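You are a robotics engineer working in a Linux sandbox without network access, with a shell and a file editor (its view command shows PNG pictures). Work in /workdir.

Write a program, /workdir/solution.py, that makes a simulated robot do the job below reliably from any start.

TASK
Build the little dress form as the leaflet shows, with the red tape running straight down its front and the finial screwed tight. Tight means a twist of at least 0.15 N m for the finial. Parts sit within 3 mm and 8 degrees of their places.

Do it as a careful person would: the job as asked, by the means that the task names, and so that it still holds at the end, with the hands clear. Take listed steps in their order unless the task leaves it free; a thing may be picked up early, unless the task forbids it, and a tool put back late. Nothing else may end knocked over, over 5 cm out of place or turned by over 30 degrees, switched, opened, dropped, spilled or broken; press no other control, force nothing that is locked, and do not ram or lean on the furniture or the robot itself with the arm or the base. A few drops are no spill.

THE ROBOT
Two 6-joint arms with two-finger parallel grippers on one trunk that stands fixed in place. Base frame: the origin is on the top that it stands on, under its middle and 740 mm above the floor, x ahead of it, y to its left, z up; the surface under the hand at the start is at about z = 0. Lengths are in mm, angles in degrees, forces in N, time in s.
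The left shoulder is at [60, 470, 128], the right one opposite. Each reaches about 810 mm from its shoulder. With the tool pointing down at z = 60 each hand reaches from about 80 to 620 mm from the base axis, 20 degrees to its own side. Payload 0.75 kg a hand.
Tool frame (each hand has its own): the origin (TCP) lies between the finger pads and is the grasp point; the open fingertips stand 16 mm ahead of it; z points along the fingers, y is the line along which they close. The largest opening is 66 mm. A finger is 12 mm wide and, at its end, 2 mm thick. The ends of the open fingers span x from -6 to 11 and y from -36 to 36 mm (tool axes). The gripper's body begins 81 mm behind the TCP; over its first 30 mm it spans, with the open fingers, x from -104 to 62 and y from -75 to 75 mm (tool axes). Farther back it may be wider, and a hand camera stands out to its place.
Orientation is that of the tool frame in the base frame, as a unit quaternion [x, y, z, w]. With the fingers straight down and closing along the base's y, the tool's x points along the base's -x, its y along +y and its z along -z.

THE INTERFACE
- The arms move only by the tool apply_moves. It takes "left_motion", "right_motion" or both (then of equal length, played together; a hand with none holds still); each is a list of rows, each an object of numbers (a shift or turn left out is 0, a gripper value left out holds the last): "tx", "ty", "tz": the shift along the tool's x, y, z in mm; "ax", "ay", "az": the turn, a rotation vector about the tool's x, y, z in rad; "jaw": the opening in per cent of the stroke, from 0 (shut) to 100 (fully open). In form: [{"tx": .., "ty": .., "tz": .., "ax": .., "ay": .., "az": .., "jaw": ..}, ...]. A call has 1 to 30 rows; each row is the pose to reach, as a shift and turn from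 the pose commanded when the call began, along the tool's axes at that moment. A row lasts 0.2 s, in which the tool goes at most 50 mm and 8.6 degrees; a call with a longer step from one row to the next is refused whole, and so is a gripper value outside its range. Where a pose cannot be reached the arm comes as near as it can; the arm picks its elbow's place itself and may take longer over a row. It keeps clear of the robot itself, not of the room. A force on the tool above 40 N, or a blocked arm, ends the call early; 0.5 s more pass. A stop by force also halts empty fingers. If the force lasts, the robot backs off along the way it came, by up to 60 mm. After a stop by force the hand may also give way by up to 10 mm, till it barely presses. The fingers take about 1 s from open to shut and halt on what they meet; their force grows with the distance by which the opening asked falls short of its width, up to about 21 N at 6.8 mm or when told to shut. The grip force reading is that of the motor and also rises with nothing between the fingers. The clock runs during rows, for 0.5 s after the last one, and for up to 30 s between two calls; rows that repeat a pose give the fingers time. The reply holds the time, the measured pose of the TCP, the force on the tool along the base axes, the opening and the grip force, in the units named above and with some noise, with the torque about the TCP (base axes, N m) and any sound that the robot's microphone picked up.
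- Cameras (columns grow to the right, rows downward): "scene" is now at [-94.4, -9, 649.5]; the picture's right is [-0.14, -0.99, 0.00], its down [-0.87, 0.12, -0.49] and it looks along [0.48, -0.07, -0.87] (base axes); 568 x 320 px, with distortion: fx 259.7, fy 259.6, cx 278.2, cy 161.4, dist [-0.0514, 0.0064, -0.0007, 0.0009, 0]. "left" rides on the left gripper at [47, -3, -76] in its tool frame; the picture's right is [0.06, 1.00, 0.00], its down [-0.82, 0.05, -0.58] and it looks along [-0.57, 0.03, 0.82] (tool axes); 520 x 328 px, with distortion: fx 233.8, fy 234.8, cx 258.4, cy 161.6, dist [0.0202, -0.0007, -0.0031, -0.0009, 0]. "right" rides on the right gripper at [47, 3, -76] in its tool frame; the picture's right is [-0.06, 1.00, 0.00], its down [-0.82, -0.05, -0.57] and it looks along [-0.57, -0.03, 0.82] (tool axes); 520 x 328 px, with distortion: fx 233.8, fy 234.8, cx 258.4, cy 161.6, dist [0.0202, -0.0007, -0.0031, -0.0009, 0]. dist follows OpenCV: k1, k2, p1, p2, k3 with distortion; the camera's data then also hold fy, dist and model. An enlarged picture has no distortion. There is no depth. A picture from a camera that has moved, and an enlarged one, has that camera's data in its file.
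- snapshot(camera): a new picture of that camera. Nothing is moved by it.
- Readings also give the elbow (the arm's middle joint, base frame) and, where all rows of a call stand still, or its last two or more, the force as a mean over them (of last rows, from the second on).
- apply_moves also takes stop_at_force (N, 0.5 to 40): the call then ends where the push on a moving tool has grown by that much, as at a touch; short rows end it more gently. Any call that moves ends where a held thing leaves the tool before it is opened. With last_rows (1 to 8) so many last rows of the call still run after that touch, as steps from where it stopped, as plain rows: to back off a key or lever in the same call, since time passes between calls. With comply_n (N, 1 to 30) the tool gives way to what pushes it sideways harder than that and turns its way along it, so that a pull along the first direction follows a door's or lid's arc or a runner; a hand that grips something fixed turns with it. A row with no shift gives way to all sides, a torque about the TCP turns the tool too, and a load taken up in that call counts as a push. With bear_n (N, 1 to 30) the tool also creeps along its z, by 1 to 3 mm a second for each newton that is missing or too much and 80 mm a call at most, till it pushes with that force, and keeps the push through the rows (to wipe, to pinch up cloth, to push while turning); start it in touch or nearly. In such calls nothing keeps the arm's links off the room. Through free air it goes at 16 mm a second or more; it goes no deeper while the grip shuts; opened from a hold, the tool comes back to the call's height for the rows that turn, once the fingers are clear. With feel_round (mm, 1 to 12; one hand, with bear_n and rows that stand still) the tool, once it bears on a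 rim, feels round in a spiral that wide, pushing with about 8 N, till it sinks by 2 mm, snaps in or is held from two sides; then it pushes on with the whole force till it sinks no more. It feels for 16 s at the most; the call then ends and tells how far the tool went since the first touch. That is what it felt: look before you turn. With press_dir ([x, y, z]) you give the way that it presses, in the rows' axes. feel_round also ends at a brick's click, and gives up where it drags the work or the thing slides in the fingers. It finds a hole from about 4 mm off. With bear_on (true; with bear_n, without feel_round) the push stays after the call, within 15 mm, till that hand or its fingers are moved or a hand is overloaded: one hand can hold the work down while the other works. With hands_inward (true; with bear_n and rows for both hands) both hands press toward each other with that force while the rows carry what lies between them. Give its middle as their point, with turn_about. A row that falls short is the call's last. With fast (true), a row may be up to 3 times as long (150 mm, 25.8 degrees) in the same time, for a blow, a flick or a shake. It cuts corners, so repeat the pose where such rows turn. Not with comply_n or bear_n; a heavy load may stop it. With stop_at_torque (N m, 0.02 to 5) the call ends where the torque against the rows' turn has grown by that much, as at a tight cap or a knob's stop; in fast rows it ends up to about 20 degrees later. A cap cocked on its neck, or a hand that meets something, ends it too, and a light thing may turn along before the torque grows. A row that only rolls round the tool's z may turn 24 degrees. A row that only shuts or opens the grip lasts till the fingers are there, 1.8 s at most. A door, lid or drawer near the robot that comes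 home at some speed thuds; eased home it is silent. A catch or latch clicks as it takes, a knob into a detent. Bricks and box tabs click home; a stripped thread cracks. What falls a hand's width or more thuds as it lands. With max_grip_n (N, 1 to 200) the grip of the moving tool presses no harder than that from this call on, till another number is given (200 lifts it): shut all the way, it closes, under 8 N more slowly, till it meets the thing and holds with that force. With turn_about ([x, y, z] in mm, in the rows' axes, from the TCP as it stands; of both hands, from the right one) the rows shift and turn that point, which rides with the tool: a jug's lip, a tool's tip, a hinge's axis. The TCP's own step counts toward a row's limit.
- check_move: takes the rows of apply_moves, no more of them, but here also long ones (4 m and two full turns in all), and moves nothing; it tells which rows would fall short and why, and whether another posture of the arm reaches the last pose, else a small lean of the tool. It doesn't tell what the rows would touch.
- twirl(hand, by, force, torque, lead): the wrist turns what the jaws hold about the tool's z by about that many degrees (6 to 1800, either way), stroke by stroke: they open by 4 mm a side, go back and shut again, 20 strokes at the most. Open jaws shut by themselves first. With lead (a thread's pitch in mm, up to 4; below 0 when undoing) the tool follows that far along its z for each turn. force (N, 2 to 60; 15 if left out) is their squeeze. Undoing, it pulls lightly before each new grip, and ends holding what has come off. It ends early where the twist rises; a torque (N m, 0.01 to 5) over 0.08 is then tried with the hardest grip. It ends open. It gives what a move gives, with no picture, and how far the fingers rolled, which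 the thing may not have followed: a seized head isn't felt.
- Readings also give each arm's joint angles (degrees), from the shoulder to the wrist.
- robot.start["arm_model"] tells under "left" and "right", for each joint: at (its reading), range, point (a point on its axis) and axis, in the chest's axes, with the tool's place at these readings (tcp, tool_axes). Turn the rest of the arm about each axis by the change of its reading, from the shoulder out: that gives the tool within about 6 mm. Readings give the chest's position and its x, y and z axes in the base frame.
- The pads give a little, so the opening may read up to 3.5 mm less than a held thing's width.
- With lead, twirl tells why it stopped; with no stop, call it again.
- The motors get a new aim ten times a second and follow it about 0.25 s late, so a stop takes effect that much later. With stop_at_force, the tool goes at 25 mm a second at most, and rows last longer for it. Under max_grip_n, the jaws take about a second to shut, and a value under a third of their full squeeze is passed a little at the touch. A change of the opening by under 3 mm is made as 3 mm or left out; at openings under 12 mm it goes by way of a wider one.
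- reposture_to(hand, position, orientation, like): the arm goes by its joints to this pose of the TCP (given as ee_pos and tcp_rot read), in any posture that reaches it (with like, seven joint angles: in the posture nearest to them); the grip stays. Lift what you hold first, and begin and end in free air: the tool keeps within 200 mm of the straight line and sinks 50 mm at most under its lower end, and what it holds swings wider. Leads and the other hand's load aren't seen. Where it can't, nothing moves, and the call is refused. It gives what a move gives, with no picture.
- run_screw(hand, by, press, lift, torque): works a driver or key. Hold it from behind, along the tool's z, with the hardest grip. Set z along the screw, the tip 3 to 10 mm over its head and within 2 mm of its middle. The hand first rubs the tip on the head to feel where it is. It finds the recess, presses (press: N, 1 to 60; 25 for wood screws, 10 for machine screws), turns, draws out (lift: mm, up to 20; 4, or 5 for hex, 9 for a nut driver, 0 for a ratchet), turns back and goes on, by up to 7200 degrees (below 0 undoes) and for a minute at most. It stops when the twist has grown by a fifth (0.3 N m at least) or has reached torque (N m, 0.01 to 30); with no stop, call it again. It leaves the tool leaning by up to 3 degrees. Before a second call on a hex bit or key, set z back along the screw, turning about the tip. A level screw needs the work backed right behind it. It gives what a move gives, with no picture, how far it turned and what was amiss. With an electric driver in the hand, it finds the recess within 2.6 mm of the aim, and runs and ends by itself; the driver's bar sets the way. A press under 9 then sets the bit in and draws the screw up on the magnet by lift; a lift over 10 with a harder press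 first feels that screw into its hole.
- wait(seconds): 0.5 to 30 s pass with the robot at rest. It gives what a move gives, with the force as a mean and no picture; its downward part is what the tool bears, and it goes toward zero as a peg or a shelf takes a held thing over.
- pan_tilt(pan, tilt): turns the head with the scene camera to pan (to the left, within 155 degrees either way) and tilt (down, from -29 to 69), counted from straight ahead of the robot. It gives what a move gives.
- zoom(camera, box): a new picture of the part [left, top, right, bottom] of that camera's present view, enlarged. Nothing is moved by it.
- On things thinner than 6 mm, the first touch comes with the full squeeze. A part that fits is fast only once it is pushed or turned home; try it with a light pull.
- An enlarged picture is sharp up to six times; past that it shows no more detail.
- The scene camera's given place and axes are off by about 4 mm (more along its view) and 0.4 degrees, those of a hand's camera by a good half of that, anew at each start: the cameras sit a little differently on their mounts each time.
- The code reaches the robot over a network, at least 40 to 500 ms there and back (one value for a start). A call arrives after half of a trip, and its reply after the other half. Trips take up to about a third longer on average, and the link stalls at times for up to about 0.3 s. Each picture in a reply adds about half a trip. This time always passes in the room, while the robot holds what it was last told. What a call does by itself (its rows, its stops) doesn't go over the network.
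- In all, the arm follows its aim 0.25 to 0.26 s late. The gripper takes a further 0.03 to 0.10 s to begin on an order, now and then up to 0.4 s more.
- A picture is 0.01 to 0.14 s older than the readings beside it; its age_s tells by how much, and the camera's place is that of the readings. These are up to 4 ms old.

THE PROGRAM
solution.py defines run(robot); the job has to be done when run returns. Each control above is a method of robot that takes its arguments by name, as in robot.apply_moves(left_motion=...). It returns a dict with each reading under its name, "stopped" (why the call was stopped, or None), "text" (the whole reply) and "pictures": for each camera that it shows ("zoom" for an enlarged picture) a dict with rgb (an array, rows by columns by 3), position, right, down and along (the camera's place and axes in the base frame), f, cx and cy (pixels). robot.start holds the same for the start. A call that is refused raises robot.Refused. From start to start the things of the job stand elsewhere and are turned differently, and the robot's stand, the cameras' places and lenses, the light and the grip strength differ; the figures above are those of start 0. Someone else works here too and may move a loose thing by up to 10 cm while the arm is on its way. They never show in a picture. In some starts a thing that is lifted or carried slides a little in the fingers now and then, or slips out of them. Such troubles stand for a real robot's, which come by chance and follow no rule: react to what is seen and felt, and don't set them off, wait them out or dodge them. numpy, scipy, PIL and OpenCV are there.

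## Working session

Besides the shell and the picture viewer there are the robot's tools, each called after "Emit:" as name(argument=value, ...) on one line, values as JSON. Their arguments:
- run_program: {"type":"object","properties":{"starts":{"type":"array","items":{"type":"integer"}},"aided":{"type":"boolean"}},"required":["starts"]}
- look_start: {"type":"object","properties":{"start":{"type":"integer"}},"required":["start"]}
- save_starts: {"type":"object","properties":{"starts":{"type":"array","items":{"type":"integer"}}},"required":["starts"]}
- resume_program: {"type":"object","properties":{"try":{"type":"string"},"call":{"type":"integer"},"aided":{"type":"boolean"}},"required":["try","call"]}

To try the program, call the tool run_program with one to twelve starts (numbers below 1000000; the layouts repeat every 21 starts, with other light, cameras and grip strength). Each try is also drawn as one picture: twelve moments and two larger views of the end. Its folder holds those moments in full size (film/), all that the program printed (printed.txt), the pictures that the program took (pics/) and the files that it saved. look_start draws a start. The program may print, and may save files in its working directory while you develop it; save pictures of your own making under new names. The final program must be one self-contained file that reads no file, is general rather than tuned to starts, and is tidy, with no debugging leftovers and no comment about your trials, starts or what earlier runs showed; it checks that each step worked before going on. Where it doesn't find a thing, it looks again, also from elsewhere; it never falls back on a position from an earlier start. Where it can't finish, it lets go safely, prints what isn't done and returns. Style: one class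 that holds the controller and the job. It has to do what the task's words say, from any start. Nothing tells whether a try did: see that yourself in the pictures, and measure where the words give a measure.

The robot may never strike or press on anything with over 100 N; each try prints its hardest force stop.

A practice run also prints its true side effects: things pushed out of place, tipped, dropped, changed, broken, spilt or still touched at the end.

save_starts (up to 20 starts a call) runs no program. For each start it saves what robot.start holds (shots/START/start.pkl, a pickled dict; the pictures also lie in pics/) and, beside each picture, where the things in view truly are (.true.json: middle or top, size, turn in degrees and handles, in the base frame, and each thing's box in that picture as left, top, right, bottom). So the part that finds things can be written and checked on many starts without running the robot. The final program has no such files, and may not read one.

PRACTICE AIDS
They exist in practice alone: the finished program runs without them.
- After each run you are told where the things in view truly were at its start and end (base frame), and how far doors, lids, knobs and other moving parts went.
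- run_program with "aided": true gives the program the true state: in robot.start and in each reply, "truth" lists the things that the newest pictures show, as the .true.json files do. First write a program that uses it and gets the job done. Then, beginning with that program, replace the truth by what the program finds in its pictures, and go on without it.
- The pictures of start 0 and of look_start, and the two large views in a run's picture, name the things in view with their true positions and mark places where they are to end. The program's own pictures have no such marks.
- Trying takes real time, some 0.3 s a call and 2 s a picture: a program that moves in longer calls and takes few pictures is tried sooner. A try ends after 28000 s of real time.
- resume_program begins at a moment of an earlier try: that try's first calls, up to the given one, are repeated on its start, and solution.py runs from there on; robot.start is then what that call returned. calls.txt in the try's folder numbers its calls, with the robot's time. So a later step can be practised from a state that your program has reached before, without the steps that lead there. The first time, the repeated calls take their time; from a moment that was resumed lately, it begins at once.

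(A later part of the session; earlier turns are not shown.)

```bash
cd /workdir/dev; cat src/e_*.py
```

```text
# ------------------------------------------------------------------ the job
# The filter's state. An arm: joint offsets, pedestal pose, camera mount, passing error of the
# tool. The scene camera: mount, passing error. A part: its step from a stored pose.
SLOTS = {"left": np.arange(24), "right": np.arange(24, 48), "scene": np.arange(48, 60)}
SLOTS.update({name: np.arange(6) + 60 + 6 * k for k, name in enumerate(PARTS)})
PASSING = {"left": spread(0.7, 0.7, 0.2, 0.2), "right": spread(0.7, 0.7, 0.2, 0.2),
           "scene": spread(0.3, 0.3, 0.06, 0.06)}
PLAY = np.array([0.14, 0.7, 0.3, 0.15, 0.2, 0.2]) * DEG
ROW_KEYS = ("tx", "ty", "tz", "ax", "ay", "az")
SIGHT = 18 * DEG
LOOSE = spread(3, 3, 5, 5)


def other_hand(hand):
    return HANDS[hand == "left"]


class Setback(Exception):
    """A step did not work out."""


class DressFormBuilder:
    def __init__(self, robot):
        self.robot = robot
        start = robot.start
        chest = pose(np.array(start["chest axes"]).T, start["chest position"])
        self.arms = {}
        self.x = np.zeros(60 + 6 * len(PARTS))
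        self.P = np.zeros((len(self.x), len(self.x)))
        for hand in HANDS:
            shoulder = carry(chest, np.array(start["arm_model"][hand]["point"][1]))
            self.arms[hand] = Record(shoulder=shoulder, calibrated=False, load=None, q=None, parked=None, used=[])
            offsets = np.diag(np.square(np.array([1.2, 0.7, 0.7, 3.5, 3.5, 3.5]) * DEG))
            for k, block in enumerate((offsets, spread(7, 5, 0.5, 0.5), spread(1.8, 1.8, 0.3, 0.3),
                                       PASSING[hand])):
                self.loosen(SLOTS[hand][6 * k:6 * k + 6], block)
        self.loosen(SLOTS["scene"][:6], spread(3.5, 6, 0.35, 0.35))
        self.loosen(SLOTS["scene"][6:], PASSING["scene"])
        self.read(start)
        for hand, arm in self.arms.items():
            arm.mount = inv(forward(arm.shoulder, arm.q)) @ camera_pose(start["pictures"][hand])
            self.resume(hand)
        self.head = camera_pose(start["pictures"]["scene"])
        self.lenses = start["pictures"]
        self.stored = {}
        self.stack = []
        self.tape_seen = set()
        self.front = None
        self.failed_grips = []
        self.last_seen = np.zeros(3)
        self.upright = True
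        self.furniture = stand_prisms([arm.shoulder for arm in self.arms.values()])
        self.random = np.random.default_rng(0)

    # -------------------------------------------------------------- what is believed
    def read(self, reply):
        self.reply = reply
        for hand, arm in self.arms.items():
            T = pose(quaternion_matrix(reply[hand + "_tcp_rot"]), reply[hand + "_ee_pos"])
            q = backward(arm.shoulder, T)
            if arm.q is not None and abs(q - arm.q).max() > 0.1 * DEG:
                self.forget_passing(hand, np.exp(-norm(q - arm.q) / (60 * DEG)))
            arm.q, arm.opening = q, reply[hand + "_opening"]
        return reply

    def loosen(self, slots, covariance):
        self.P[np.ix_(slots, slots)] += covariance

    def forget_passing(self, name, kept):
        slots = SLOTS[name][-6:]
        self.x[slots] *= kept
        self.P[slots] *= kept
        self.P[:, slots] *= kept
        self.loosen(slots, (1 - kept ** 2) * PASSING[name])

    def pedestal(self, hand, x):
        return shift(*self.arms[hand].shoulder) @ nudge(x[SLOTS[hand][6:12]])

    def tool(self, hand, x=None, q=None):
        """The true pose of a tool, at its present joint readings or at others."""
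        x = self.x if x is None else x
        q = (self.arms[hand].q if q is None else q) + x[SLOTS[hand][:6]]
        return self.pedestal(hand, x) @ forward(np.zeros(3), q) @ nudge(x[SLOTS[hand][18:]])

    def posture(self, hand, T):
        """The joint readings at which a tool truly has pose T."""
        errors = self.x[SLOTS[hand]]
        bare = inv(self.pedestal(hand, self.x)) @ T @ inv(nudge(errors[18:]))
        return backward(np.zeros(3), bare) - errors[:6]

    def camera(self, name, x=None):
        x = self.x if x is None else x
        if name == "scene":
            return self.head @ nudge(x[SLOTS[name][:6]] + x[SLOTS[name][6:]])
        return self.tool(name, x) @ self.arms[name].mount @ nudge(x[SLOTS[name][12:18]])

    def holder(self, name):
        return next((hand for hand in HANDS if self.arms[hand].load == name), None)

    def grip_pose(self, name, x=None):
        """A part's pose in the tool that holds it, else in the base frame."""
        return self.stored[name] @ nudge((self.x if x is None else x)[SLOTS[name]])

    def place(self, name, x=None):
        T, hand = self.grip_pose(name, x), self.holder(name)
        return T if hand is None else self.tool(hand, x) @ T

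    def slopes(self, function, x, names):
        """A function of the state and its derivatives by the errors of the named things."""
        names = set(names) | {self.holder(name) for name in names} - {None}
        value = function(x)
        J = np.zeros((len(value), len(x)))
        for i in np.concatenate([SLOTS[name] for name in names]):
            size = 0.1 if self.P[i, i] > 0.02 else 1e-3
            moved = x.copy()
            moved[i] += size
            J[:, i] = (function(moved) - value) / size
        return value, J

    def learn(self, misfit, names, noise, limit=np.inf):
        """Takes in a measurement whose misfit should be nil, unless it is too surprising."""
        x = self.x
        for _ in range(4):
            value, J = self.slopes(misfit, x, names)
            news = -value - J @ (self.x - x)
            weight = inv(J @ self.P @ J.T + noise)
            gain = self.P @ J.T @ weight
            x, last = self.x + gain @ news, x
            if abs(x - last)[SLOTS[names[0]][3:6]].max() < 0.3 * DEG:
                break
        surprise = news @ weight @ news
        if surprise < limit:
            rest = np.eye(len(x)) - gain @ J
            self.P = rest @ self.P @ rest.T + gain @ noise @ gain.T + np.diag((0.02 * (x - self.x)) ** 2)
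            self.x = x
        return surprise

    def assume(self, name, T, doubt):
        """Starts afresh with a part at pose T."""
        slots = SLOTS[name]
        self.stored[name] = T
        self.x[slots] = self.P[slots] = self.P[:, slots] = 0
        self.loosen(slots, doubt)

    def rebase(self, name, function, names):
        """Gives a part the pose that a function of the state yields, with its doubt carried over."""
        T = function(self.x)
        F = np.eye(len(self.x))
        F[SLOTS[name]] = self.slopes(lambda x: between(T, function(x)), self.x, names)[1]
        self.stored[name], self.x[SLOTS[name]], self.P = T, 0, F @ self.P @ F.T

    # -------------------------------------------------------------- looking
    def finger_poses(self, hand):
        half = self.arms[hand].opening / 2
        return [self.tool(hand) @ shift(3, 0, 0) @ turn(2, side) @ shift(0, half, 0) for side in (0, np.pi)]

    def take(self, camera, box=None):
        if box is None:
            picture = self.robot.snapshot(camera=camera)["pictures"][camera]
        else:
            picture = self.robot.zoom(camera=camera, box=[int(round(b)) for b in box])["pictures"]["zoom"]
        if camera == "scene":
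            self.head = camera_pose(picture)
            self.forget_passing("scene", 0.5)
        view = view_of(picture)
        view.camera = camera
        return view

    def furnish(self, view):
        """Enters in a view what may hide things from its camera."""
        into = inv(self.camera(view.camera))
        view.solids = [(name, solid, into @ self.place(name)) for name in self.stored for solid in SOLIDS[name]]
        view.solids += [(None, FINGER, into @ T) for hand in HANDS for T in self.finger_poses(hand)]
        balls = np.vstack([self.balls(hand, self.arms[hand].q)[:BODY_BALLS]
                           for hand in HANDS if hand != view.camera])
        view.balls = np.c_[carry(into, balls[:, :3]), 0.9 * balls[:, 3]]

    def measure(self, view, name, least=0.55):
        """Fits a part in a view and learns from it: True if found, False if not, None if out of sight."""
        def relative(x):
            return inv(self.camera(view.camera, x)) @ self.place(name, x)

        expected, names = relative(self.x), (view.camera, name)
        at = pixels(view, expected[:3, 3])
        if expected[2, 3] < 30 or (abs(at - view.size / 2) > view.size).any():
            return None
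        self.furnish(view)
        J = self.slopes(lambda x: between(expected, relative(x)), self.x, names)[1]
        fit = fit_part(view, name, expected, J @ self.P @ J.T)
        if fit is None:
            return None
        fit.surprise = np.inf
        if fit.share > least and fit.count >= 15:
            fit.surprise = self.learn(lambda x: between(fit.measured, relative(x)), names,
                                      fit.covariance + spread(0.08, 0.08, 0.1, 0.1), limit=30)
        self.note(view, name, fit)
        if fit.surprise < 30 and name in TAPED and name not in self.tape_seen:
            self.read_tape(view, name)
        return bool(fit.surprise < 30)

    def read_tape(self, view, name):
        """Turns the belief about a section round if its tape shows on the other side."""
        front, back = tape_sides(view, materials(view), name, inv(self.camera(view.camera)) @ self.place(name))
        red, plain = ([share is not None and test(share) for share in (front, back)]
                      for test in (lambda share: share > 0.6, lambda share: share < 0.1))
        self.say("tape", name, front, back)
        if (red[0] or plain[1]) != (red[1] or plain[0]):
            self.tape_seen.add(name)
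            if red[1] or plain[0]:
                offset = 2 * np.mean(SOLIDS[name][0].rows[:, 3])
                self.rebase(name, lambda x: self.grip_pose(name, x) @ shift(y=offset) @ turn(2, np.pi), (name,))
                self.loosen(SLOTS[name], spread(1.5, 0.1, 0.1, 1.5))
                self.measure(view, name)

    def note(self, view, name, fit):
        pass

    def track(self, view, name, doubt):
        """Measures a part that may have shifted by about the doubt."""
        found = self.measure(view, name)
        if found is False:
            self.loosen(SLOTS[name], doubt)
            found = self.measure(view, name)
        return found

    def middle(self, name):
        return carry(self.place(name), middle_of(name))

    def box(self, camera, point, width):
        """The part of a camera's picture that shows so many mm round a point, or None."""
        lens = self.lenses[camera]
        local = carry(inv(self.camera(camera)), np.array(point, float))
        flat = local[:2] / max(local[2], 1)
        k1, k2 = lens.get("dist", (0, 0))[:2]
        at = [lens["cx"], lens["cy"]] + lens["f"] * flat * (1 + k1 * flat @ flat + k2 * (flat @ flat) ** 2)
        size = np.array(lens["rgb"].shape[1::-1])
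        half = size / size[1] * np.clip(lens["f"] * width / 2 / max(local[2], 1), size[1] / 12, size[1] / 2)
        if local[2] < 1 or (abs(at - size / 2) > size / 2 - half[1] / 2).any():
            return None
        at = np.clip(at, half, size - half)
        return [*(at - half), *(at + half)]

    def turn_head(self, point):
        away = np.array(point, float) - self.head[:3, 3]
        pan = np.arctan2(point[1], point[0] - HEAD_AXIS) / DEG
        tilt = np.arctan2(-away[2], np.hypot(away[0], away[1])) / DEG
        self.aim_head(pan, tilt)

    def aim_head(self, pan, tilt):
        self.read(self.robot.pan_tilt(pan=float(np.clip(pan, -150, 150)), tilt=float(np.clip(tilt, 0, 68))))
        return self.take("scene")

    def close_up(self, point, width):
        """An enlarged picture from the head, which turns if it has to."""
        if self.box("scene", point, width) is None:
            self.turn_head(point)
        return self.take("scene", self.box("scene", point, width))

    # -------------------------------------------------------------- room and routes
    def balls(self, hand, q, opening=None, load=None):
        """The arm as balls in the base frame, for one or many postures; load is (part, grip pose)."""
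        half = (self.arms[hand].opening if opening is None else opening) / 2
        finger = FINGER_BALLS + [0, half, 0, 0]
        on_tool = [HAND_BALLS, finger, finger * [1, -1, 1, 1]]
        if load:
            filling = part_balls(load[0])
            on_tool.append(np.c_[carry(load[1], filling[:, :3]), filling[:, 3]])
        found = []
        frames = links(np.zeros(3), q + self.x[SLOTS[hand][:6]])
        for (axes, origin), balls in zip(frames, (UPPER_BALLS, FORE_BALLS, np.vstack(on_tool))):
            centres = np.einsum("...ij,bj->...bi", axes, balls[:, :3]) + origin[..., None, :]
            centres = carry(self.pedestal(hand, self.x), centres)
            found.append(np.concatenate([centres, balls[:, 3:] + 0 * centres[..., :1]], -1))
        return np.concatenate(found, -2)

    def things(self, but=()):
        """The furniture and the parts that are not in a hand."""
        names = [name for name in self.stored if name not in but and not self.holder(name)]
        return self.furniture + [found for name in names for found in part_prisms(name, self.place(name))]

    def obstacles(self, hand):
        other = other_hand(hand)
        balls = self.balls(other, self.arms[other].q, load=self.load_of(other))
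        return self.things() + [prism(shift(*ball[:3]), (0, 0), ball[3] + 10, ball[3] + 10) for ball in balls[1::2]]

    def room(self, hand, q, prisms, opening=None, load=None, table=0.0):
        """The least gap round the arm in each posture; the table counts as so much lower."""
        balls = self.balls(hand, q, opening, load)
        over_table = balls[..., 2] - balls[..., 3] + table
        from_walls = REACH_OF_ROOM - abs(balls[..., :2]).max(-1) - balls[..., 3]
        upper, gripper = balls[..., :len(UPPER_BALLS), None, :], balls[..., None, BODY_BALLS - len(HAND_BALLS):, :]
        folded = norm(upper[..., :3] - gripper[..., :3], axis=-1) - upper[..., 3] - gripper[..., 3]
        return np.minimum(np.min([gaps(balls, prisms), over_table, from_walls], axis=(0, -1)),
                          folded.min((-1, -2)) - 10)

    def load_of(self, hand):
        name = self.arms[hand].load
        return name and (name, self.grip_pose(name))

    def route(self, hand, goal):
        """Postures that lead to the goal by straight runs of the joints, clear of everything."""
        arm, prisms, load = self.arms[hand], self.obstacles(hand), self.load_of(hand)
        margin = 20 if arm.calibrated else 45
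        ends = np.array([arm.q, goal])
        end_room = np.minimum(self.room(hand, ends, prisms, load=load) - 1.5, margin)
        end_places = links(arm.shoulder, ends)[2][1]

        def free(a, b):
            run = np.linspace(a, b, int(abs(b - a).max() / (1.5 * DEG)) + 2)
            away = norm(links(arm.shoulder, run)[2][1][:, None] - end_places, axis=2)
            needed = np.minimum(margin, (end_room + 0.2 * away).min(1))
            return (self.room(hand, run, prisms, load=load) >= needed).all()

        if free(*ends):
            return [goal]
        nodes = list(ends)
        for q in ends:
            nodes += [self.posture(hand, shift(z=up) @ self.tool(hand, q=q)) for up in (30, 70, 130, 200)]
        for _ in range(150):
            q = ends[0] + self.random.uniform(-0.2, 1.2, 6) * (ends[1] - ends[0])
            q = q + self.random.normal(0, 15 * DEG, 6) * [1, 1, 1, 0.3, 0, 2]
            q[4] = np.pi - q[1] - q[2] + self.random.uniform(-30, 10) * DEG
            nodes.append(q)
        nodes = np.array(nodes)
        usable = self.room(hand, nodes, prisms, load=load) >= margin
        nodes = nodes[(usable & [within_limits(q) for q in nodes]) | (np.arange(len(nodes)) < 2)]
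        cost = norm((nodes[:, None] - nodes) * [1.5, 1.5, 1, 0.5, 0.5, 0.3], axis=2) + 0.1
        checked = set()
        for _ in range(400):
            length, parents = dijkstra(cost, indices=1, return_predecessors=True)
            if np.isinf(length[0]):
                break
            path = [0]
            while path[-1] != 1:
                path.append(parents[path[-1]])
            for leg in zip(path, path[1:]):
                if leg not in checked and not free(nodes[leg[0]], nodes[leg[1]]):
                    cost[leg] = cost[leg[::-1]] = np.inf
                    break
                checked.add(leg)
            else:
                return list(nodes[path[1:]])
        raise Setback("there is no free way for the arm")

    # -------------------------------------------------------------- moving
    def rows(self, hand, commands):
        arm = self.arms[hand]
        origin = forward(arm.shoulder, arm.command)
        return [dict(zip(ROW_KEYS, between(origin, forward(arm.shoulder, q)).tolist())) for q in commands]

    def accepts(self, hand, postures):
        """Whether the robot itself would go through these postures."""
        arm = self.arms[hand]
        lead = (arm.ahead + arm.behind) / 2
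        rows = self.rows(hand, [q + lead for q in postures])
        return "short" not in self.robot.check_move(**{hand + "_motion": rows})["text"]

    def resume(self, hand):
        """Takes up the command again from where the arm has come to rest."""
        arm = self.arms[hand]
        arm.command, arm.ahead, arm.behind = arm.q.copy(), PLAY.copy(), -PLAY

    def send(self, hand, commands, jaw=None, **options):
        """Plays joint commands as rows."""
        arm, rows = self.arms[hand], self.rows(hand, commands)
        if jaw is not None:
            rows = [dict(row, jaw=float(np.clip(jaw / 0.66, 0, 100))) for row in rows]
        reply = self.read(self.robot.apply_moves(**{hand + "_motion": rows}, **options))
        arm.command = commands[-1]
        if reply["stopped"] or "short" in reply["text"]:
            self.resume(hand)
            raise Setback(f"the {hand} arm did not get through: {reply['stopped'] or 'it fell short'}")

    def run_joints(self, hand, run, pace, in_air=True):
        """Follows close-set postures, the command leading each joint by the play of its friction."""
        arm = self.arms[hand]
        before, commands = arm.q, []
        lead, turning_point = arm.command - arm.q, arm.q
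        for q in run:
            going = abs(q - turning_point) > 0.02 * DEG
            way = np.sign(q - turning_point) * going
            lead = np.where(way > 0, arm.ahead, np.where(way < 0, arm.behind, lead))
            turning_point = np.where(going, q, turning_point)
            commands.append(q + lead)
        rows = paced(arm.shoulder, np.array([arm.command] + commands), pace)
        for first in range(0, len(rows), 30):
            self.send(hand, rows[first:first + 30])
        if in_air:
            lead, moved, far = arm.command - arm.q, arm.q - before, norm(run[-1] - before) > 8 * DEG
            news = np.where(way > 0, lead - arm.ahead, lead - arm.behind) * (way != 0)
            if far:
                arm.ahead, arm.behind = arm.ahead + news, arm.behind + news
                middle = (arm.ahead + arm.behind) / 2
                arm.ahead, arm.behind = middle + PLAY, middle - PLAY
            else:
                stuck = (way != 0) & (abs(moved) < 0.03 * DEG)
                news = np.where(stuck, news + 0.1 * way * PLAY, 0.6 * news)
                arm.ahead, arm.behind = arm.ahead + news * (way > 0), arm.behind + news * (way < 0)
                arm.behind = np.minimum(arm.behind, arm.ahead)

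    def travel(self, hand, goal):
        for q in self.route(hand, goal):
            self.run_joints(hand, np.linspace(self.arms[hand].q, q, 60)[1:], 30 if self.arms[hand].load else 42)

    def glide(self, hand, T, pace=8, in_air=True):
        """Moves the tool straight to pose T."""
        origin = self.tool(hand)
        step = between(origin, T)
        run = np.array([self.posture(hand, origin @ nudge(share * step)) for share in np.linspace(0, 1, 21)[1:]])
        if not within_limits(run[-1], -3 * DEG):
            raise Setback("a pose is out of reach")
        self.run_joints(hand, run, pace, in_air)

    def settle(self, hand, T, point, sideways=0.5, upward=1.0, tries=8):
        """Trims the tool to pose T, judged at a point that rides with it; the stiff shoulder rests if it can."""
        arm = self.arms[hand]
        weights = np.array([1, 1, sideways / upward, 0.5 / DEG, 0.5 / DEG, 0.7 / DEG])

        def error(q):
            now = self.tool(hand, q=q)
            return np.append(carry(now, point) - carry(T, point), step_of(now @ inv(T))[3:])

        for _ in range(tries):
            off = error(arm.q)
            if norm(off[:2]) < sideways and abs(off[2]) < upward and norm(off[3:]) < max(1.0, sideways) * DEG:
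                return True
            step = self.posture(hand, T) - arm.q
            if abs(step[1]) < 0.3 * DEG:
                J = np.array([error(arm.q + 1e-3 * unit) - off for unit in np.eye(6)]).T / 1e-3
                J[:, 1] = 0
                step = -np.linalg.lstsq(weights[:, None] * J, weights * off, rcond=None)[0]
            self.run_joints(hand, [arm.q + step], 6)
        return False

    def set_jaws(self, hand, opening, **options):
        self.send(hand, [self.arms[hand].command] * 2, jaw=opening, **options)

    def eye_pose(self, hand, point, distance, azimuth, slant):
        """The tool pose whose camera sees the point ahead of the fingers, so far off the vertical."""
        sight = np.array([-np.sin(SIGHT), 0, np.cos(SIGHT)])
        spot = self.arms[hand].mount[:3, 3] + distance * sight
        return shift(*point) @ tool_turn(azimuth, slant - SIGHT) @ shift(*-spot)
```

```bash
cd /workdir/dev; cat src/f_*.py dbg.py
```

```text
    def is_parked(self, hand):
        arm = self.arms[hand]
        return arm.parked is not None and abs(arm.q - arm.parked).max() < 3 * DEG

    def park(self, hand):
        arm = self.arms[hand]
        if not self.is_parked(hand):
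            self.travel(hand, self.posture(hand, shift(260, arm.shoulder[1], 300) @ FINGERS_DOWN))
            arm.parked = arm.q

    def clear_view(self):
        """Takes the hands aside by a way that is free wherever the parts and the leaflet stand."""
        for hand, arm in self.arms.items():
            (x, y, z), side = self.tool(hand)[:3, 3], np.sign(arm.shoulder[1])
            self.glide(hand, shift(min(x, 290), side * max(side * y, 150), max(z, 230)) @ FINGERS_DOWN, 30)
        for hand in HANDS:
            self.park(hand)

    def viewpoints(self, hand, point, distances, slants, azimuths=(-np.pi, np.pi)):
        """Postures from which the hand's camera sees the point, the nearest first."""
        draw, arm = self.random.uniform, self.arms[hand]
        found = [self.posture(hand, self.eye_pose(hand, point, draw(*distances), draw(*azimuths),
                                                  draw(*slants) * DEG)) for _ in range(80)]
        found = np.array([q for q in found if within_limits(q, 4 * DEG)]).reshape(-1, 6)
        room = self.room(hand, found, self.things(), load=self.load_of(hand))
        found = found[room > (25 if arm.calibrated else 50)]
        return found[np.argsort(norm((found - arm.q) * [2, 2, 2, 2, 2, 1], axis=1))]

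    def hover(self, point, distances, slants, azimuths=(-np.pi, np.pi)):
        """Brings the camera of a free hand to see a point; gives that hand, or None."""
        for hand in sorted(HANDS, key=lambda hand: norm(self.arms[hand].shoulder - point)):
            choice = self.viewpoints(hand, point, distances, slants, azimuths)
            if len(choice) and not self.arms[hand].load:
                self.park(other_hand(hand))
                self.travel(hand, choice[0])
                return hand

    # -------------------------------------------------------------- finding things
    def missing(self):
        return [name for name in PARTS if name not in self.stored]

    def forget(self, name):
        self.stored.pop(name, None)
        self.tape_seen.discard(name)
        if name in self.stack:
            del self.stack[self.stack.index(name):]

    def find_front(self):
        """The form is to face the way that the leaflet faces."""
        for pan, tilt in ((0, 50), (0, 68), (45, 55), (-45, 55), (110, 68), (-110, 68), (150, 68), (-150, 68)):
            view = self.aim_head(pan, tilt)
            leaflet = find_leaflet(view, self.camera("scene"), materials(view))
            if leaflet is not None:
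                self.furniture += leaflet_prisms(leaflet)
                self.front = -leaflet[:3, 1]
                return
        raise Setback("the leaflet was not found")

    def known_pixels(self, view):
        mask = np.zeros(view.size[::-1], bool)
        for name in self.stored:
            T = inv(self.camera(view.camera)) @ self.place(name)
            if T[2, 3] > 80:
                mask |= grown(silhouette(view, name, T), 2 * view.f / T[2, 3])
        return mask

    def adopt(self, view, name, T):
        """Takes in a part newly seen at pose T; an upright one that touches no other stands flat on the table."""
        balls, eye = part_balls(name), self.camera(view.camera)
        others = [found for other in self.stored for found in part_prisms(other, self.place(other))]
        flat = T[2, 2] > np.cos(6 * DEG) and abs(T[2, 3]) < 8
        flat &= not others or gaps(np.c_[carry(T, balls[:, :3]), balls[:, 3] - 2], others).min() > 0
        self.assume(name, T, 0)
        self.rebase(name, lambda x: self.camera(view.camera, x) @ inv(eye) @ T, (view.camera,))
        self.loosen(SLOTS[name], spread(8, 8, 6, 4))
        if not self.measure(view, name):
            self.forget(name)
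        elif flat:
            self.learn(lambda x: self.place(name, x)[2, [0, 1, 3]], (name,), np.diag([0.002, 0.002, 0.1]) ** 2)

    def identify(self, camera, point):
        """Looks closely at a place, and takes in the missing part that lies there, if any."""
        box = self.box(camera, point, 150)
        if box is None:
            return
        view = self.take(camera, box)
        self.furnish(view)
        eye, stuff, known = self.camera(camera), materials(view), self.known_pixels(view)
        found = [(0, None, None)]
        for rests in (slice(1), slice(1, None)):
            found += [(score, name, T) for name in self.missing()
                      for score, T in guesses(view, eye, stuff, name, point, RESTING[name][rests], known)]
            score, name, T = max(found, key=lambda guess: guess[0])
            if len(self.missing()) > 3 and score > 0.65:
                break
        self.say("identify", point.round(), " ".join("%s:%.2f/%.1f" % (n, s, T[2, 2]) for s, n, T in sorted(found, key=lambda g: -g[0])[:5] if n))
        if score > 0.58:
            self.adopt(view, name, T)

    def seek_on_stack(self, camera):
        """Looks whether the part that comes next lies on the stack, seated or not."""
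        self.count_stack()
        while self.stack and len(self.stack) < len(PARTS) and PARTS[len(self.stack)] in self.missing():
            name = PARTS[len(self.stack)]
            box = self.box(camera, carry(self.seat(name), middle_of(name)), 130)
            if box is None:
                return
            view = self.take(camera, box)
            self.furnish(view)
            into, found = inv(self.camera(camera)), []
            for angle in (0, np.pi)[:1 + (name in TAPED)]:
                for rise in (0, ENTRY[name] / 2, ENTRY[name]):
                    fit = fit_part(view, name, into @ self.seat(name) @ turn(2, angle) @ shift(z=rise), LOOSE / 4)
                    found += [(fit.share, fit.pose)] if fit else []
            share, T = max(found, key=lambda guess: guess[0], default=(0, None))
            if share < 0.7:
                return
            self.adopt(view, name, inv(into) @ T)
            self.count_stack()
            if name not in self.stack:
                return

    def lookouts(self, hands_first):
        """Brings a camera to one place after the other, and names it each time."""
        head = [(0, 68), (0, 50), (40, 62), (-40, 62), (100, 68), (-100, 68)]
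        spots = [(x, y, 0) for x in (200, 40, 340) for y in (0, 170, -170, 340, -340)]
        for pan, tilt in [] if hands_first else head:
            self.aim_head(pan, tilt)
            yield "scene"
        for spot in sorted(spots, key=lambda spot: norm(spot - self.last_seen)):
            hand = self.hover(np.array(spot), (270, 330), (5, 30))
            if hand:
                yield hand

    def survey(self, hands_first=False):
        """Finds the parts whose places are not known."""
        lookouts = self.lookouts(hands_first)
        while self.missing():
            camera = next(lookouts, None)
            if camera is None:
                raise Setback("not found: " + ", ".join(self.missing()))
            self.seek_on_stack(camera)
            view = self.take(camera)
            points = blobs(view, self.camera(camera), materials(view), self.known_pixels(view))
            for point in points[:2 * len(self.missing()) + 4]:
                if self.missing() and all(norm(self.middle(name) - point) > 15 for name in self.stored):
                    self.identify(camera, point)
        self.count_stack()

    def review(self):
        """Checks from the head that each part still is where it is believed to be."""
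        for name in PARTS:
            if name in self.stored and not self.holder(name):
                view = self.close_up(self.middle(name), 150 if name == "foot" else 110)
                if self.track(view, name, spread(1.5, 1, 1.5, 3)) is False:
                    self.last_seen = self.middle(name)
                    self.forget(name)

    def calibrate(self, hand):
        """Looks at the foot and its neighbours from many sides, which shows the arm's errors."""
        arm = self.arms[hand]
        self.park(other_hand(hand))
        for _ in range(12):
            foot = self.place("foot")[:3, 3]
            spot = foot + (len(arm.used) % 2) * 0.35 * (arm.shoulder - foot) * [1, 1, 0]
            choice = self.viewpoints(hand, spot, (200, 320), (5, 50))
            if not len(choice):
                continue
            apart = [norm((choice - q) * [2, 2, 2, 2, 2, 1], axis=1) for q in arm.used]
            self.travel(hand, choice[np.min(apart, axis=0).argmax() if apart else 0])
            view = self.take(hand)
            near = sorted(self.stored, key=lambda name: (name != "foot", -SOLIDS[name][0].high[0]))
            if any([self.measure(view, name) for name in near]):
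                arm.used.append(arm.q)
                arm.calibrated = len(arm.used) >= 3
            if len(arm.used) >= 7:
                return
        raise Setback(f"the {hand} hand's camera does not make out the parts")

    def find_tape(self, name):
        """Looks at a section from its front or back until it is clear where the tape is."""
        for attempt in range(6):
            if name in self.tape_seen:
                return
            azimuth = heading(self.place(name)) + (0.5 + attempt) * np.pi
            hand = self.hover(self.middle(name), (150, 260), (35, 65), (azimuth - 0.7, azimuth + 0.7))
            if hand and self.track(self.take(hand), name, LOOSE) is False:
                raise Setback(f"the {name} is not where it was")
        if name not in self.tape_seen:
            raise Setback(f"the tape of the {name} was not seen")
import pickle, time, signal, traceback
np.set_printoptions(precision=2, suppress=True, linewidth=200)
TRUE_NAME={'foot':'iron foot','column':'turned column','hem':'hem plate','hip':'hip section','waist':'waist section','bust':'bust section','shoulder':'shoulder section','neck':'neck piece','cap':'neck cap','finial':'finial'}
OY={'hip':-1.75,'bust':2.8,'shoulder':1.0,'waist':-0.3}
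def deg6(s): return np.r_[s[:3],s[3:]/DEG].round(1)
class Debug(DressFormBuilder):
    def __init__(s,robot,state=None):
        s.moves=[]; s.states={}; s.pending=[]; s.truth={}; s.views=[]; s.logf=open('log.txt','w'); s.t0=time.time()
        class Tap:
            def __getattr__(_,k):
                a=getattr(robot,k)
                if not callable(a): return a
                def f(**kw):
                    r=a(**kw)
                    for t in r.get('truth') or []: s.truth[t['name']]=t
                    if 'sound' in r.get('text','').lower() or 'heard' in r.get('text','').lower(): s.say('SOUND',{k:v for k,v in r.items() if 'sound' in k or 'hear' in k})
                    s.ncall+=1
                    return r
                return f
        s.ncall=0
        for t in robot.start.get('truth') or []: s.truth[t['name']]=t
        if state: s.__dict__.update(state); s.robot=Tap()
        else: super().__init__(Tap())
    def save(s):
        s.states[s.ncall]=pickle.dumps({k:v for k,v in s.__dict__.items() if k not in ('robot','moves','states','pending','views','logf','t0','lenses')}|{'lenses':{c:dict(l,rgb=np.zeros(l['rgb'].shape[:2]+(0,))) for c,l in s.lenses.items()}})
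    def send(s,hand,commands,jaw=None,**o):
        a=s.arms[hand]; m=Record(call=s.ncall+1,hand=hand,c0=a.command.copy(),q0=a.q.copy(),rows=np.array(commands),jaw=jaw,load=a.load,ahead=a.ahead.copy(),behind=a.behind.copy(),goal=getattr(s,'goal',None),who=[f.name for f in traceback.extract_stack()[-5:-1]])
        s.goal=None
        try: return super().send(hand,commands,jaw,**o)
        finally: m.q=a.q.copy(); m.force=s.reply[hand+'_force']; m.moment=s.reply[hand+'_moment']; s.moves.append(m)
    def run_joints(s,hand,run,*a,**k):
        s.goal=np.array(run[-1]); return super().run_joints(hand,run,*a,**k)
    def track(s,view,name,doubt):
        A=s.grip_pose(name); n=len(view.fits); r=super().track(view,name,doubt)
        if len(view.fits)>n+1 and view.fits[n].surprise>=30: s.say('TRACK',name,view.camera,r,deg6(between(A,s.grip_pose(name))),'v%d'%view.n)
        return r
    def say(s,*a):
        s.pending+=[('[%d]'%s.ncall,)+a]
    def out(s,*a): print(*a,file=s.logf,flush=True)
    def take(s,camera,box=None):
        v=super().take(camera,box); v.fits=[]; v.n=len(s.views); v.call=s.ncall; v.tag=getattr(s,'tag','')
        v.cam0=s.camera(camera); v.q={h:s.arms[h].q.copy() for h in HANDS}
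        s.flush(); s.views.append(v); return v
    def note(s,view,name,fit):
        view.fits.append(Record(name=name,pose=fit.pose,share=fit.share,count=fit.count,surprise=fit.surprise,at=fit.edges.at,solids=[(o,T) for o,_,T in view.solids],balls=view.balls,held=s.holder(name)))
    def flush(s):
        if s.views and hasattr(s.views[-1],'image'): s.flush1()
        for a in s.pending: s.out(*a)
        s.pending=[]
    def flush1(s):
        v=s.views[-1]; im=cv2.resize(v.rgb[:,:,::-1],None,fx=2,fy=2,interpolation=cv2.INTER_CUBIC)
        for f in v.fits:
            for p in f.at: cv2.circle(im,tuple(int(x) for x in (p+.5)*32-8),12,(255,0,255) if f.surprise<30 else (0,0,255),-1,cv2.LINE_AA,4)
        cv2.putText(im,'%d %s %s'%(v.n,v.camera,v.tag),(5,20),0,0.7,(0,255,255),2)
        cv2.imwrite('v%03d.jpg'%v.n,im if v.camera=='scene' else im,[cv2.IMWRITE_JPEG_QUALITY,88])
        s.out('   [%d] v'%v.call,v.n,v.camera,v.tag,' '.join('%s:%.2f/%d/%.0f'%(f.name,f.share,f.count,f.surprise) for f in v.fits))
        v.jpg=cv2.imencode('.jpg',v.rgb,[cv2.IMWRITE_JPEG_QUALITY,95,cv2.IMWRITE_JPEG_SAMPLING_FACTOR,cv2.IMWRITE_JPEG_SAMPLING_FACTOR_444])[1]
        del v.image,v.edge_maps,v.solids,v.rgb
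    def dump(s):
        s.say('time',time.time()-s.t0); s.flush(); pickle.dump(s.views,open('views.pkl','wb')); s.save(); pickle.dump(s.states,open('states.pkl','wb')); pickle.dump(s.moves,open('moves.pkl','wb'))
    def true_pose(s,name):
        t=s.truth.get(TRUE_NAME[name])
        return t and shift(t['centre'][0],t['centre'][1],0)@turn(2,t.get('yaw',-90)*DEG)@shift(0,OY.get(name,0),0)
    def told(s,name):
        t=s.truth.get(TRUE_NAME[name],{}); return t.get('centre'),t.get('yaw'),t.get('tilt')
    def est(s,name):
        T=s.place(name); return np.r_[(T@shift(0,-OY.get(name,0),FULL_HEIGHT[name]/2))[:3,3],heading(T)/DEG,np.arccos(min(1,T[2,2]))/DEG].round(1)
    def advance(s):
        s.tag=PARTS[len(s.stack)]; s.save(); return super().advance()
    def calibrate(s,h):
        if not any(a.used for a in s.arms.values()):
            for n in PARTS: s.say('found',n,s.est(n),s.told(n),n in s.tape_seen)
            s.say('front',s.front)
        s.tag='cal'; return super().calibrate(h)
    def recover(s,*a):
        s.tag='recover'; return super().recover(*a)
STATE=None; LIMIT=1500
def too_long(*a): raise TimeoutError('real time limit')
def run(robot):
    signal.signal(signal.SIGALRM,too_long); signal.alarm(LIMIT)
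    s=Debug(robot,STATE and pickle.loads(STATE))
    try: work(s)
    except Exception:
        s.say(traceback.format_exc()); print(traceback.format_exc()[-200:])
    finally: signal.alarm(0); s.dump()
```

```bash
cd /workdir/dev; cat src/g_*.py; ls ../runs | tail -20
```

```text
    # -------------------------------------------------------------- the stack
    def seat(self, name, x=None):
        """The pose in which a part sits on the one before it, its tape to the front."""
        below = PARTS[PARTS.index(name) - 1]
        backwards = self.place(below)[:3, 1] @ self.front > 0
        return self.place(below, x) @ shift(z=BODY_HEIGHT[below]) @ turn(2, np.pi * backwards)

    def seat_turns(self, name):
        return np.arange(24 if name in ROUND else 1 if name in TAPED else 2) * (15 if name in ROUND else 180) * DEG

    def off_seat(self, name, x=None):
        """A part's step from its seat; a turn that makes no difference to it is left out."""
        T = inv(self.seat(name, x)) @ self.place(name, x)
        angle = heading(T) if name in ROUND else 0 if name in TAPED else np.pi * round(heading(T) / np.pi)
        return step_of(T @ turn(2, -angle))

    def count_stack(self):
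        """Adds to the stack the parts that are seen to sit on it."""
        for name in PARTS[len(self.stack):]:
            if name not in self.stored or self.holder(name):
                return
            if name != "foot":
                off = self.off_seat(name)
                high = ENTRY[name] + 1 if name == "finial" else 3
                if norm(off[:2]) > 3 or not -3 < off[2] < high or norm(off[3:]) > 7 * DEG:
                    return
                if name != "finial":
                    self.learn(lambda x: self.off_seat(name, x), (name, self.stack[-1]), spread(0.5, 0.15, 0.2, 3))
            self.stack.append(name)

    def in_the_way(self):
        """The highest part that lies on the stack without belonging there, if any."""
        axis = self.place("foot")[:2, 3]
        found = [name for name in self.stored if name not in self.stack and not self.holder(name)
                 and norm(self.middle(name)[:2] - axis) < 45]
        return max(found, key=lambda name: self.middle(name)[2], default=None)

    # -------------------------------------------------------------- planning a grip
    def fits(self, hand, poses, prisms, opening):
        """The least room round the arm at these tool poses; -inf if one is out of reach."""
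        run = np.array([self.posture(hand, T) for T in poses])
        if not all(within_limits(q, 2 * DEG) for q in run):
            return -np.inf
        return self.room(hand, run, prisms, opening, table=15).min()

    def pick_options(self, name, T):
        """The grips that an arm can take on a part at pose T, the best first."""
        prisms, found = self.things(but=(name,)), []
        for grip in grips(name, upright(T)):
            tool = T @ grip.tool
            if tool[2, 2] > -0.45 or abs(tool[2, 1]) > 0.5:
                continue
            poses = tool, tool @ shift(z=-25), tool @ shift(z=-60), shift(z=25) @ tool
            for hand in HANDS:
                for opening in (66, min(grip.width + 14, 66)):
                    corners = TIP + [(x, y, 0) for x in (-5, 5) for y in (-opening / 2 - 2, opening / 2 + 2)]
                    room = self.fits(hand, poses, prisms, opening)
                    if room > -4 and carry(tool, corners)[:, 2].min() > 0.7:
                        q = self.posture(hand, tool)
                        cost = grip.cost + 10 * np.exp(-room / 6) + (opening < 66) + 2 * abs(tool[2, 1])
                        cost += sum(4 * np.exp(-norm(q - tried) / 0.4) for tried in self.failed_grips)
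                        found.append(Record(cost=cost, hand=hand, grip=grip.tool, kind=grip.kind, opening=opening))
                    if room > 8 or room == -np.inf:
                        break
        return sorted(found, key=lambda option: option.cost)

    def seat_plan(self, name, hand, grip):
        """How well a hand with this grip sets the part on the stack, and the turn it gives the part."""
        prisms, seat, best = self.things(but=(name, self.stack[-1])), self.seat(name), (np.inf, 0)
        for angle in self.seat_turns(name):
            T = seat @ turn(2, angle) @ grip
            q = self.posture(hand, shift(z=ENTRY[name] + 8) @ T)
            cost = abs(q[5]) / (120 * DEG) + 4 * np.exp(-(q[2] - LOWEST[2]) / (12 * DEG))
            if cost < best[0]:
                room = self.fits(hand, (T, shift(z=ENTRY[name] + 12) @ T), prisms, 50)
                best = min(best, (cost + 10 * np.exp(-room / 5) if room > 0 else np.inf, angle))
        return best

    def direct_grip(self, name, T, seat_costs):
        """The best grip that takes a part from pose T straight to its seat, or None."""
        best = None
        for option in self.pick_options(name, T):
            if best and option.cost > best.cost:
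                break
            key = option.hand, option.kind
            if key not in seat_costs:
                seat_costs[key] = self.seat_plan(name, option.hand, option.grip)[0]
            option.cost += seat_costs[key]
            if option.cost < (best.cost if best else 12):
                best = option
        return best

    def table_poses(self, name, hand, grip):
        """Poses on free spots of the table to which a hand can bring a part, as upright as may be."""
        prisms, foot = self.things(but=(name,)), self.place("foot")[:3, 3]
        spots = np.array([(x, y, 20, 0) for x in range(80, 281, 25) for y in range(-300, 301, 30)], float)
        merit = np.minimum(gaps(spots, prisms), 85) - 0.1 * norm(spots[:, :3] - foot, axis=1)
        spots = spots[np.argsort(-merit)][:40]
        spots = spots[gaps(spots, prisms) > SOLIDS[name][0].high[0] + 10]
        points = np.vstack([solid.points[::5] for solid in SOLIDS[name]])
        found = []
        for tilt in np.arange(0, 101, 10) * DEG:
            part = grip @ turn(1, -np.sign(grip[2, 0]) * tilt) @ inv(grip)
            part = shift(*-carry(part, middle_of(name)) * [1, 1, 0]) @ part
            part = shift(z=-carry(part, points)[:, 2].min()) @ part
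            if (carry(part @ grip, HAND_BALLS[:, :3])[:, 2] - HAND_BALLS[:, 3]).min() < 8:
                continue
            for x, y, _, _ in spots:
                for angle in self.random.uniform(-np.pi, np.pi, 6):
                    T = shift(x, y) @ turn(2, angle) @ part
                    poses = T @ grip, shift(z=25) @ T @ grip, T @ grip @ shift(z=-40)
                    if self.fits(hand, poses, prisms, 66) > 12:
                        found.append(T)
                        break
            if found:
                break
        return found

    def choose_grip(self, name, onward):
        T = self.place(name)
        option = self.direct_grip(name, T, {}) if onward and upright(T) else None
        if option:
            return option
        for option in self.pick_options(name, T)[:8]:
            if self.table_poses(name, option.hand, option.grip):
                return option
        raise Setback(f"no hand can take the {name}")

    # -------------------------------------------------------------- picking up and letting go
    def attach(self, name, hand):
        self.rebase(name, lambda x: inv(self.tool(hand, x)) @ self.place(name, x), (hand, name))
        self.arms[hand].load = name

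    def pick(self, name, option):
        hand, grip = option.hand, option.grip
        self.park(other_hand(hand))
        self.failed_grips.append(self.posture(hand, self.place(name) @ grip))
        self.travel(hand, self.posture(hand, self.place(name) @ grip @ shift(z=-60)))
        if abs(self.arms[hand].opening - option.opening) > 3:
            self.set_jaws(hand, option.opening)
        if not self.accepts(hand, [self.posture(hand, self.place(name) @ grip)]):
            raise Setback(f"the arm does not reach the {name}")
        for back in (22, 3, 0):
            if not self.track(self.take(hand), name, LOOSE):
                raise Setback(f"the {name} is not where it was")
            if back:
                self.glide(hand, self.place(name) @ grip @ shift(z=-back), 12)
        self.settle(hand, self.place(name) @ grip, TIP, 0.8, 1.0)
        self.set_jaws(hand, 0)
        self.taken_upright = upright(self.place(name))
        self.attach(name, hand)
        self.loosen(SLOTS[name], spread(1.0, 0.7, 1.5, 2))
        self.glide(hand, shift(z=25) @ self.tool(hand), 8)
        self.check_load(hand)
        self.failed_grips.clear()

    def check_load(self, hand, view=None):
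        name = self.arms[hand].load
        self.loosen(SLOTS[name], spread(0.2, 0.3, 0.3, 0.3))
        if self.arms[hand].opening < 2 or not self.track(view or self.take(hand), name, 2 * LOOSE):
            raise Setback(f"the {name} is not in the hand")

    def let_go(self, hand):
        """Opens the fingers by a little first, so that the part comes to rest between them."""
        arm, name = self.arms[hand], self.arms[hand].load
        self.rebase(name, lambda x: self.place(name, x), (hand, name))
        arm.load = None
        for more in (5, 12):
            self.set_jaws(hand, arm.opening + more)

    def put_down(self, hand, onward):
        name = self.arms[hand].load
        grip, seat_costs, best = inv(self.grip_pose(name)), {}, (np.inf, None)
        for T in self.table_poses(name, hand, grip)[:20]:
            direct = self.direct_grip(name, T, seat_costs) if onward and self.taken_upright else None
            best = min(best, (direct.cost if direct else 99, T @ grip), key=lambda entry: entry[0])
            if best[0] < 2.5:
                break
        T = best[1]
        if T is None:
            raise Setback(f"there is no room to put the {name} down")
        self.travel(hand, self.posture(hand, shift(z=25) @ T))
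        self.check_load(hand)
        lowest = min(carry(self.place(name), solid.points)[:, 2].min() for solid in SOLIDS[name])
        T = shift(z=-lowest) @ self.tool(hand)
        for rise in (4, -1.5):
            self.glide(hand, shift(z=rise) @ T, 5, in_air=rise > 0)
        self.let_go(hand)
        self.set_jaws(hand, 66)
        self.glide(hand, self.tool(hand) @ shift(z=-40), 12)
        self.loosen(SLOTS[name], spread(1, 1, 1.5, 2))
        if not (self.taken_upright and self.track(self.take(hand), name, LOOSE)):
            self.last_seen = self.middle(name)
            self.forget(name)

    # -------------------------------------------------------------- setting on the stack
    def watch_joint(self, name, hand):
        """Looks at the carried part and the top of the stack from the hand and from the head."""
        view = self.take(hand)
        self.check_load(hand, view)
        seen = [self.measure(view, other) for other in self.stack[::-1]]
        view = self.close_up(self.seat(name)[:3, 3] + [0, 0, 8], 110)
        self.measure(view, name)
        seen += [self.track(view, other, spread(1, 0.2, 0.5, 2)) for other in self.stack[:-3:-1]]
        if not any(seen):
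            raise Setback("the stack is not where it was")

    def over_seat(self, name, angle, rise):
        """The tool pose that holds the carried part so high over its seat."""
        return self.seat(name) @ turn(2, angle) @ shift(z=rise) @ inv(self.grip_pose(name))

    def set_on(self, name, hand, angle):
        entry = ENTRY[name]
        self.travel(hand, self.posture(hand, self.over_seat(name, angle, entry + 14)))
        self.watch_joint(name, hand)
        for attempt in range(8):
            self.glide(hand, self.over_seat(name, angle, entry + 4), 5)
            self.watch_joint(name, hand)
            point = self.grip_pose(name)[:3, 3]
            aside = shift(*0.6 * (attempt > 1) * spin(2, 2.4 * attempt)[0])
            ok = self.settle(hand, aside @ self.over_seat(name, angle, entry + 2), point, 0.3, 1.2)
            self.say("over", ok, deg6(self.off_seat(name)), self.reply[hand + "_force"])
            self.glide(hand, aside @ self.over_seat(name, angle, entry - 4), 2, in_air=False)
            self.say("in", deg6(self.off_seat(name)), self.reply[hand + "_force"])
            if self.off_seat(name)[2] < entry - 2:
                break
            self.glide(hand, self.over_seat(name, angle, entry + 8), 5)
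        else:
            raise Setback(f"the {name} does not go on")
        for rise in (max(entry - 16, 2), 2, -1.5, -3.5)[entry < 19:]:
            if self.off_seat(name)[2] > 0.5:
                self.glide(hand, self.over_seat(name, angle, rise), 3, in_air=False)
                self.say("down", rise, deg6(self.off_seat(name)), self.reply[hand + "_force"], self.told(name))
        self.let_go(hand)
        self.glide(hand, shift(z=14) @ self.tool(hand), 8)
        self.set_jaws(hand, 66)
        self.loosen(SLOTS[name], spread(0.7, 1, 1, 1.5))
        for other in self.stack[1:]:
            self.loosen(SLOTS[other], spread(0.2, 0.02, 0.05, 0.7))
        found = self.track(self.take(hand), name, LOOSE)
        self.say("set", found, deg6(self.off_seat(name)), self.est(name), self.told(name))
        self.count_stack()
        if not found or name not in self.stack:
            raise Setback(f"the {name} does not sit right")

    # -------------------------------------------------------------- the steps in their order
    def advance(self):
        """Brings the next part one step nearer to its seat."""
        wanted = PARTS[len(self.stack)]
        name = next((arm.load for arm in self.arms.values() if arm.load), None) or self.in_the_way() or wanted
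        onward = name == wanted
        if not self.holder(name):
            if onward and name in TAPED and upright(self.place(name)):
                self.find_tape(name)
            option = self.choose_grip(name, onward)
            self.say("grip", name, option.hand, round(option.cost, 1), option.opening, round(np.degrees(np.arccos(-option.grip[2, 2]))))
            self.pick(name, option)
            self.say("held", deg6(between(inv(option.grip), self.grip_pose(name))), self.arms[option.hand].opening)
        hand = self.holder(name)
        cost, angle = self.seat_plan(name, hand, inv(self.grip_pose(name)))
        if onward and self.taken_upright and np.isfinite(cost) and not self.in_the_way():
            self.set_on(name, hand, angle)
        else:
            self.put_down(hand, onward)

    def withdraw(self, hand):
        """Lifts a hand from whatever it is at; a part that it has lost is taken as missing."""
        arm = self.arms[hand]
        if arm.load:
            try:
                self.check_load(hand)
            except Setback:
                name, self.last_seen = arm.load, self.middle(arm.load)
                arm.load = None
                self.forget(name)
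        if not arm.load and arm.opening < 60:
            self.set_jaws(hand, arm.opening + 12)
        for rise in () if self.is_parked(hand) else (45, 30, 15):
            if within_limits(self.posture(hand, shift(z=rise) @ self.tool(hand))):
                self.glide(hand, shift(z=rise) @ self.tool(hand), 8)
                break
        if not arm.load and arm.opening < 60:
            self.set_jaws(hand, 66)

    def recover(self, thoroughly):
        """Gets the hands clear and finds out how things stand; a part still held may be kept."""
        for hand in sorted(HANDS, key=self.is_parked):
            self.withdraw(hand)
            if self.arms[hand].load:
                if not thoroughly:
                    return
                self.put_down(hand, False)
            self.park(hand)
        self.review()

    def build(self):
        self.clear_view()
        self.find_front()
        self.go_on()

    def go_on(self, last=len(PARTS) - 1):
        setbacks = 0
        for _ in range(40):
            try:
                if setbacks:
                    self.recover(setbacks > 1)
                self.survey(hands_first=len(self.failed_grips) % 3 == 2)
                for hand in HANDS:
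                    if len(self.arms[hand].used) < 7:
                        self.calibrate(hand)
                if len(self.stack) >= last:
                    return
                self.advance()
                setbacks = 0
            except Setback as setback:
                setbacks += 1
                self.say("SETBACK", setback)
                if setbacks > 5:
                    raise
006_start18
006_start19
006_start2
006_start3
006_start6
006_start8
006_start9
015_start0
015_start2
016_start2
016_start3
016_start8
025_start0
025_start2
025_start3
025_start8
026_start0
026_start12
026_start3
026_start8
```

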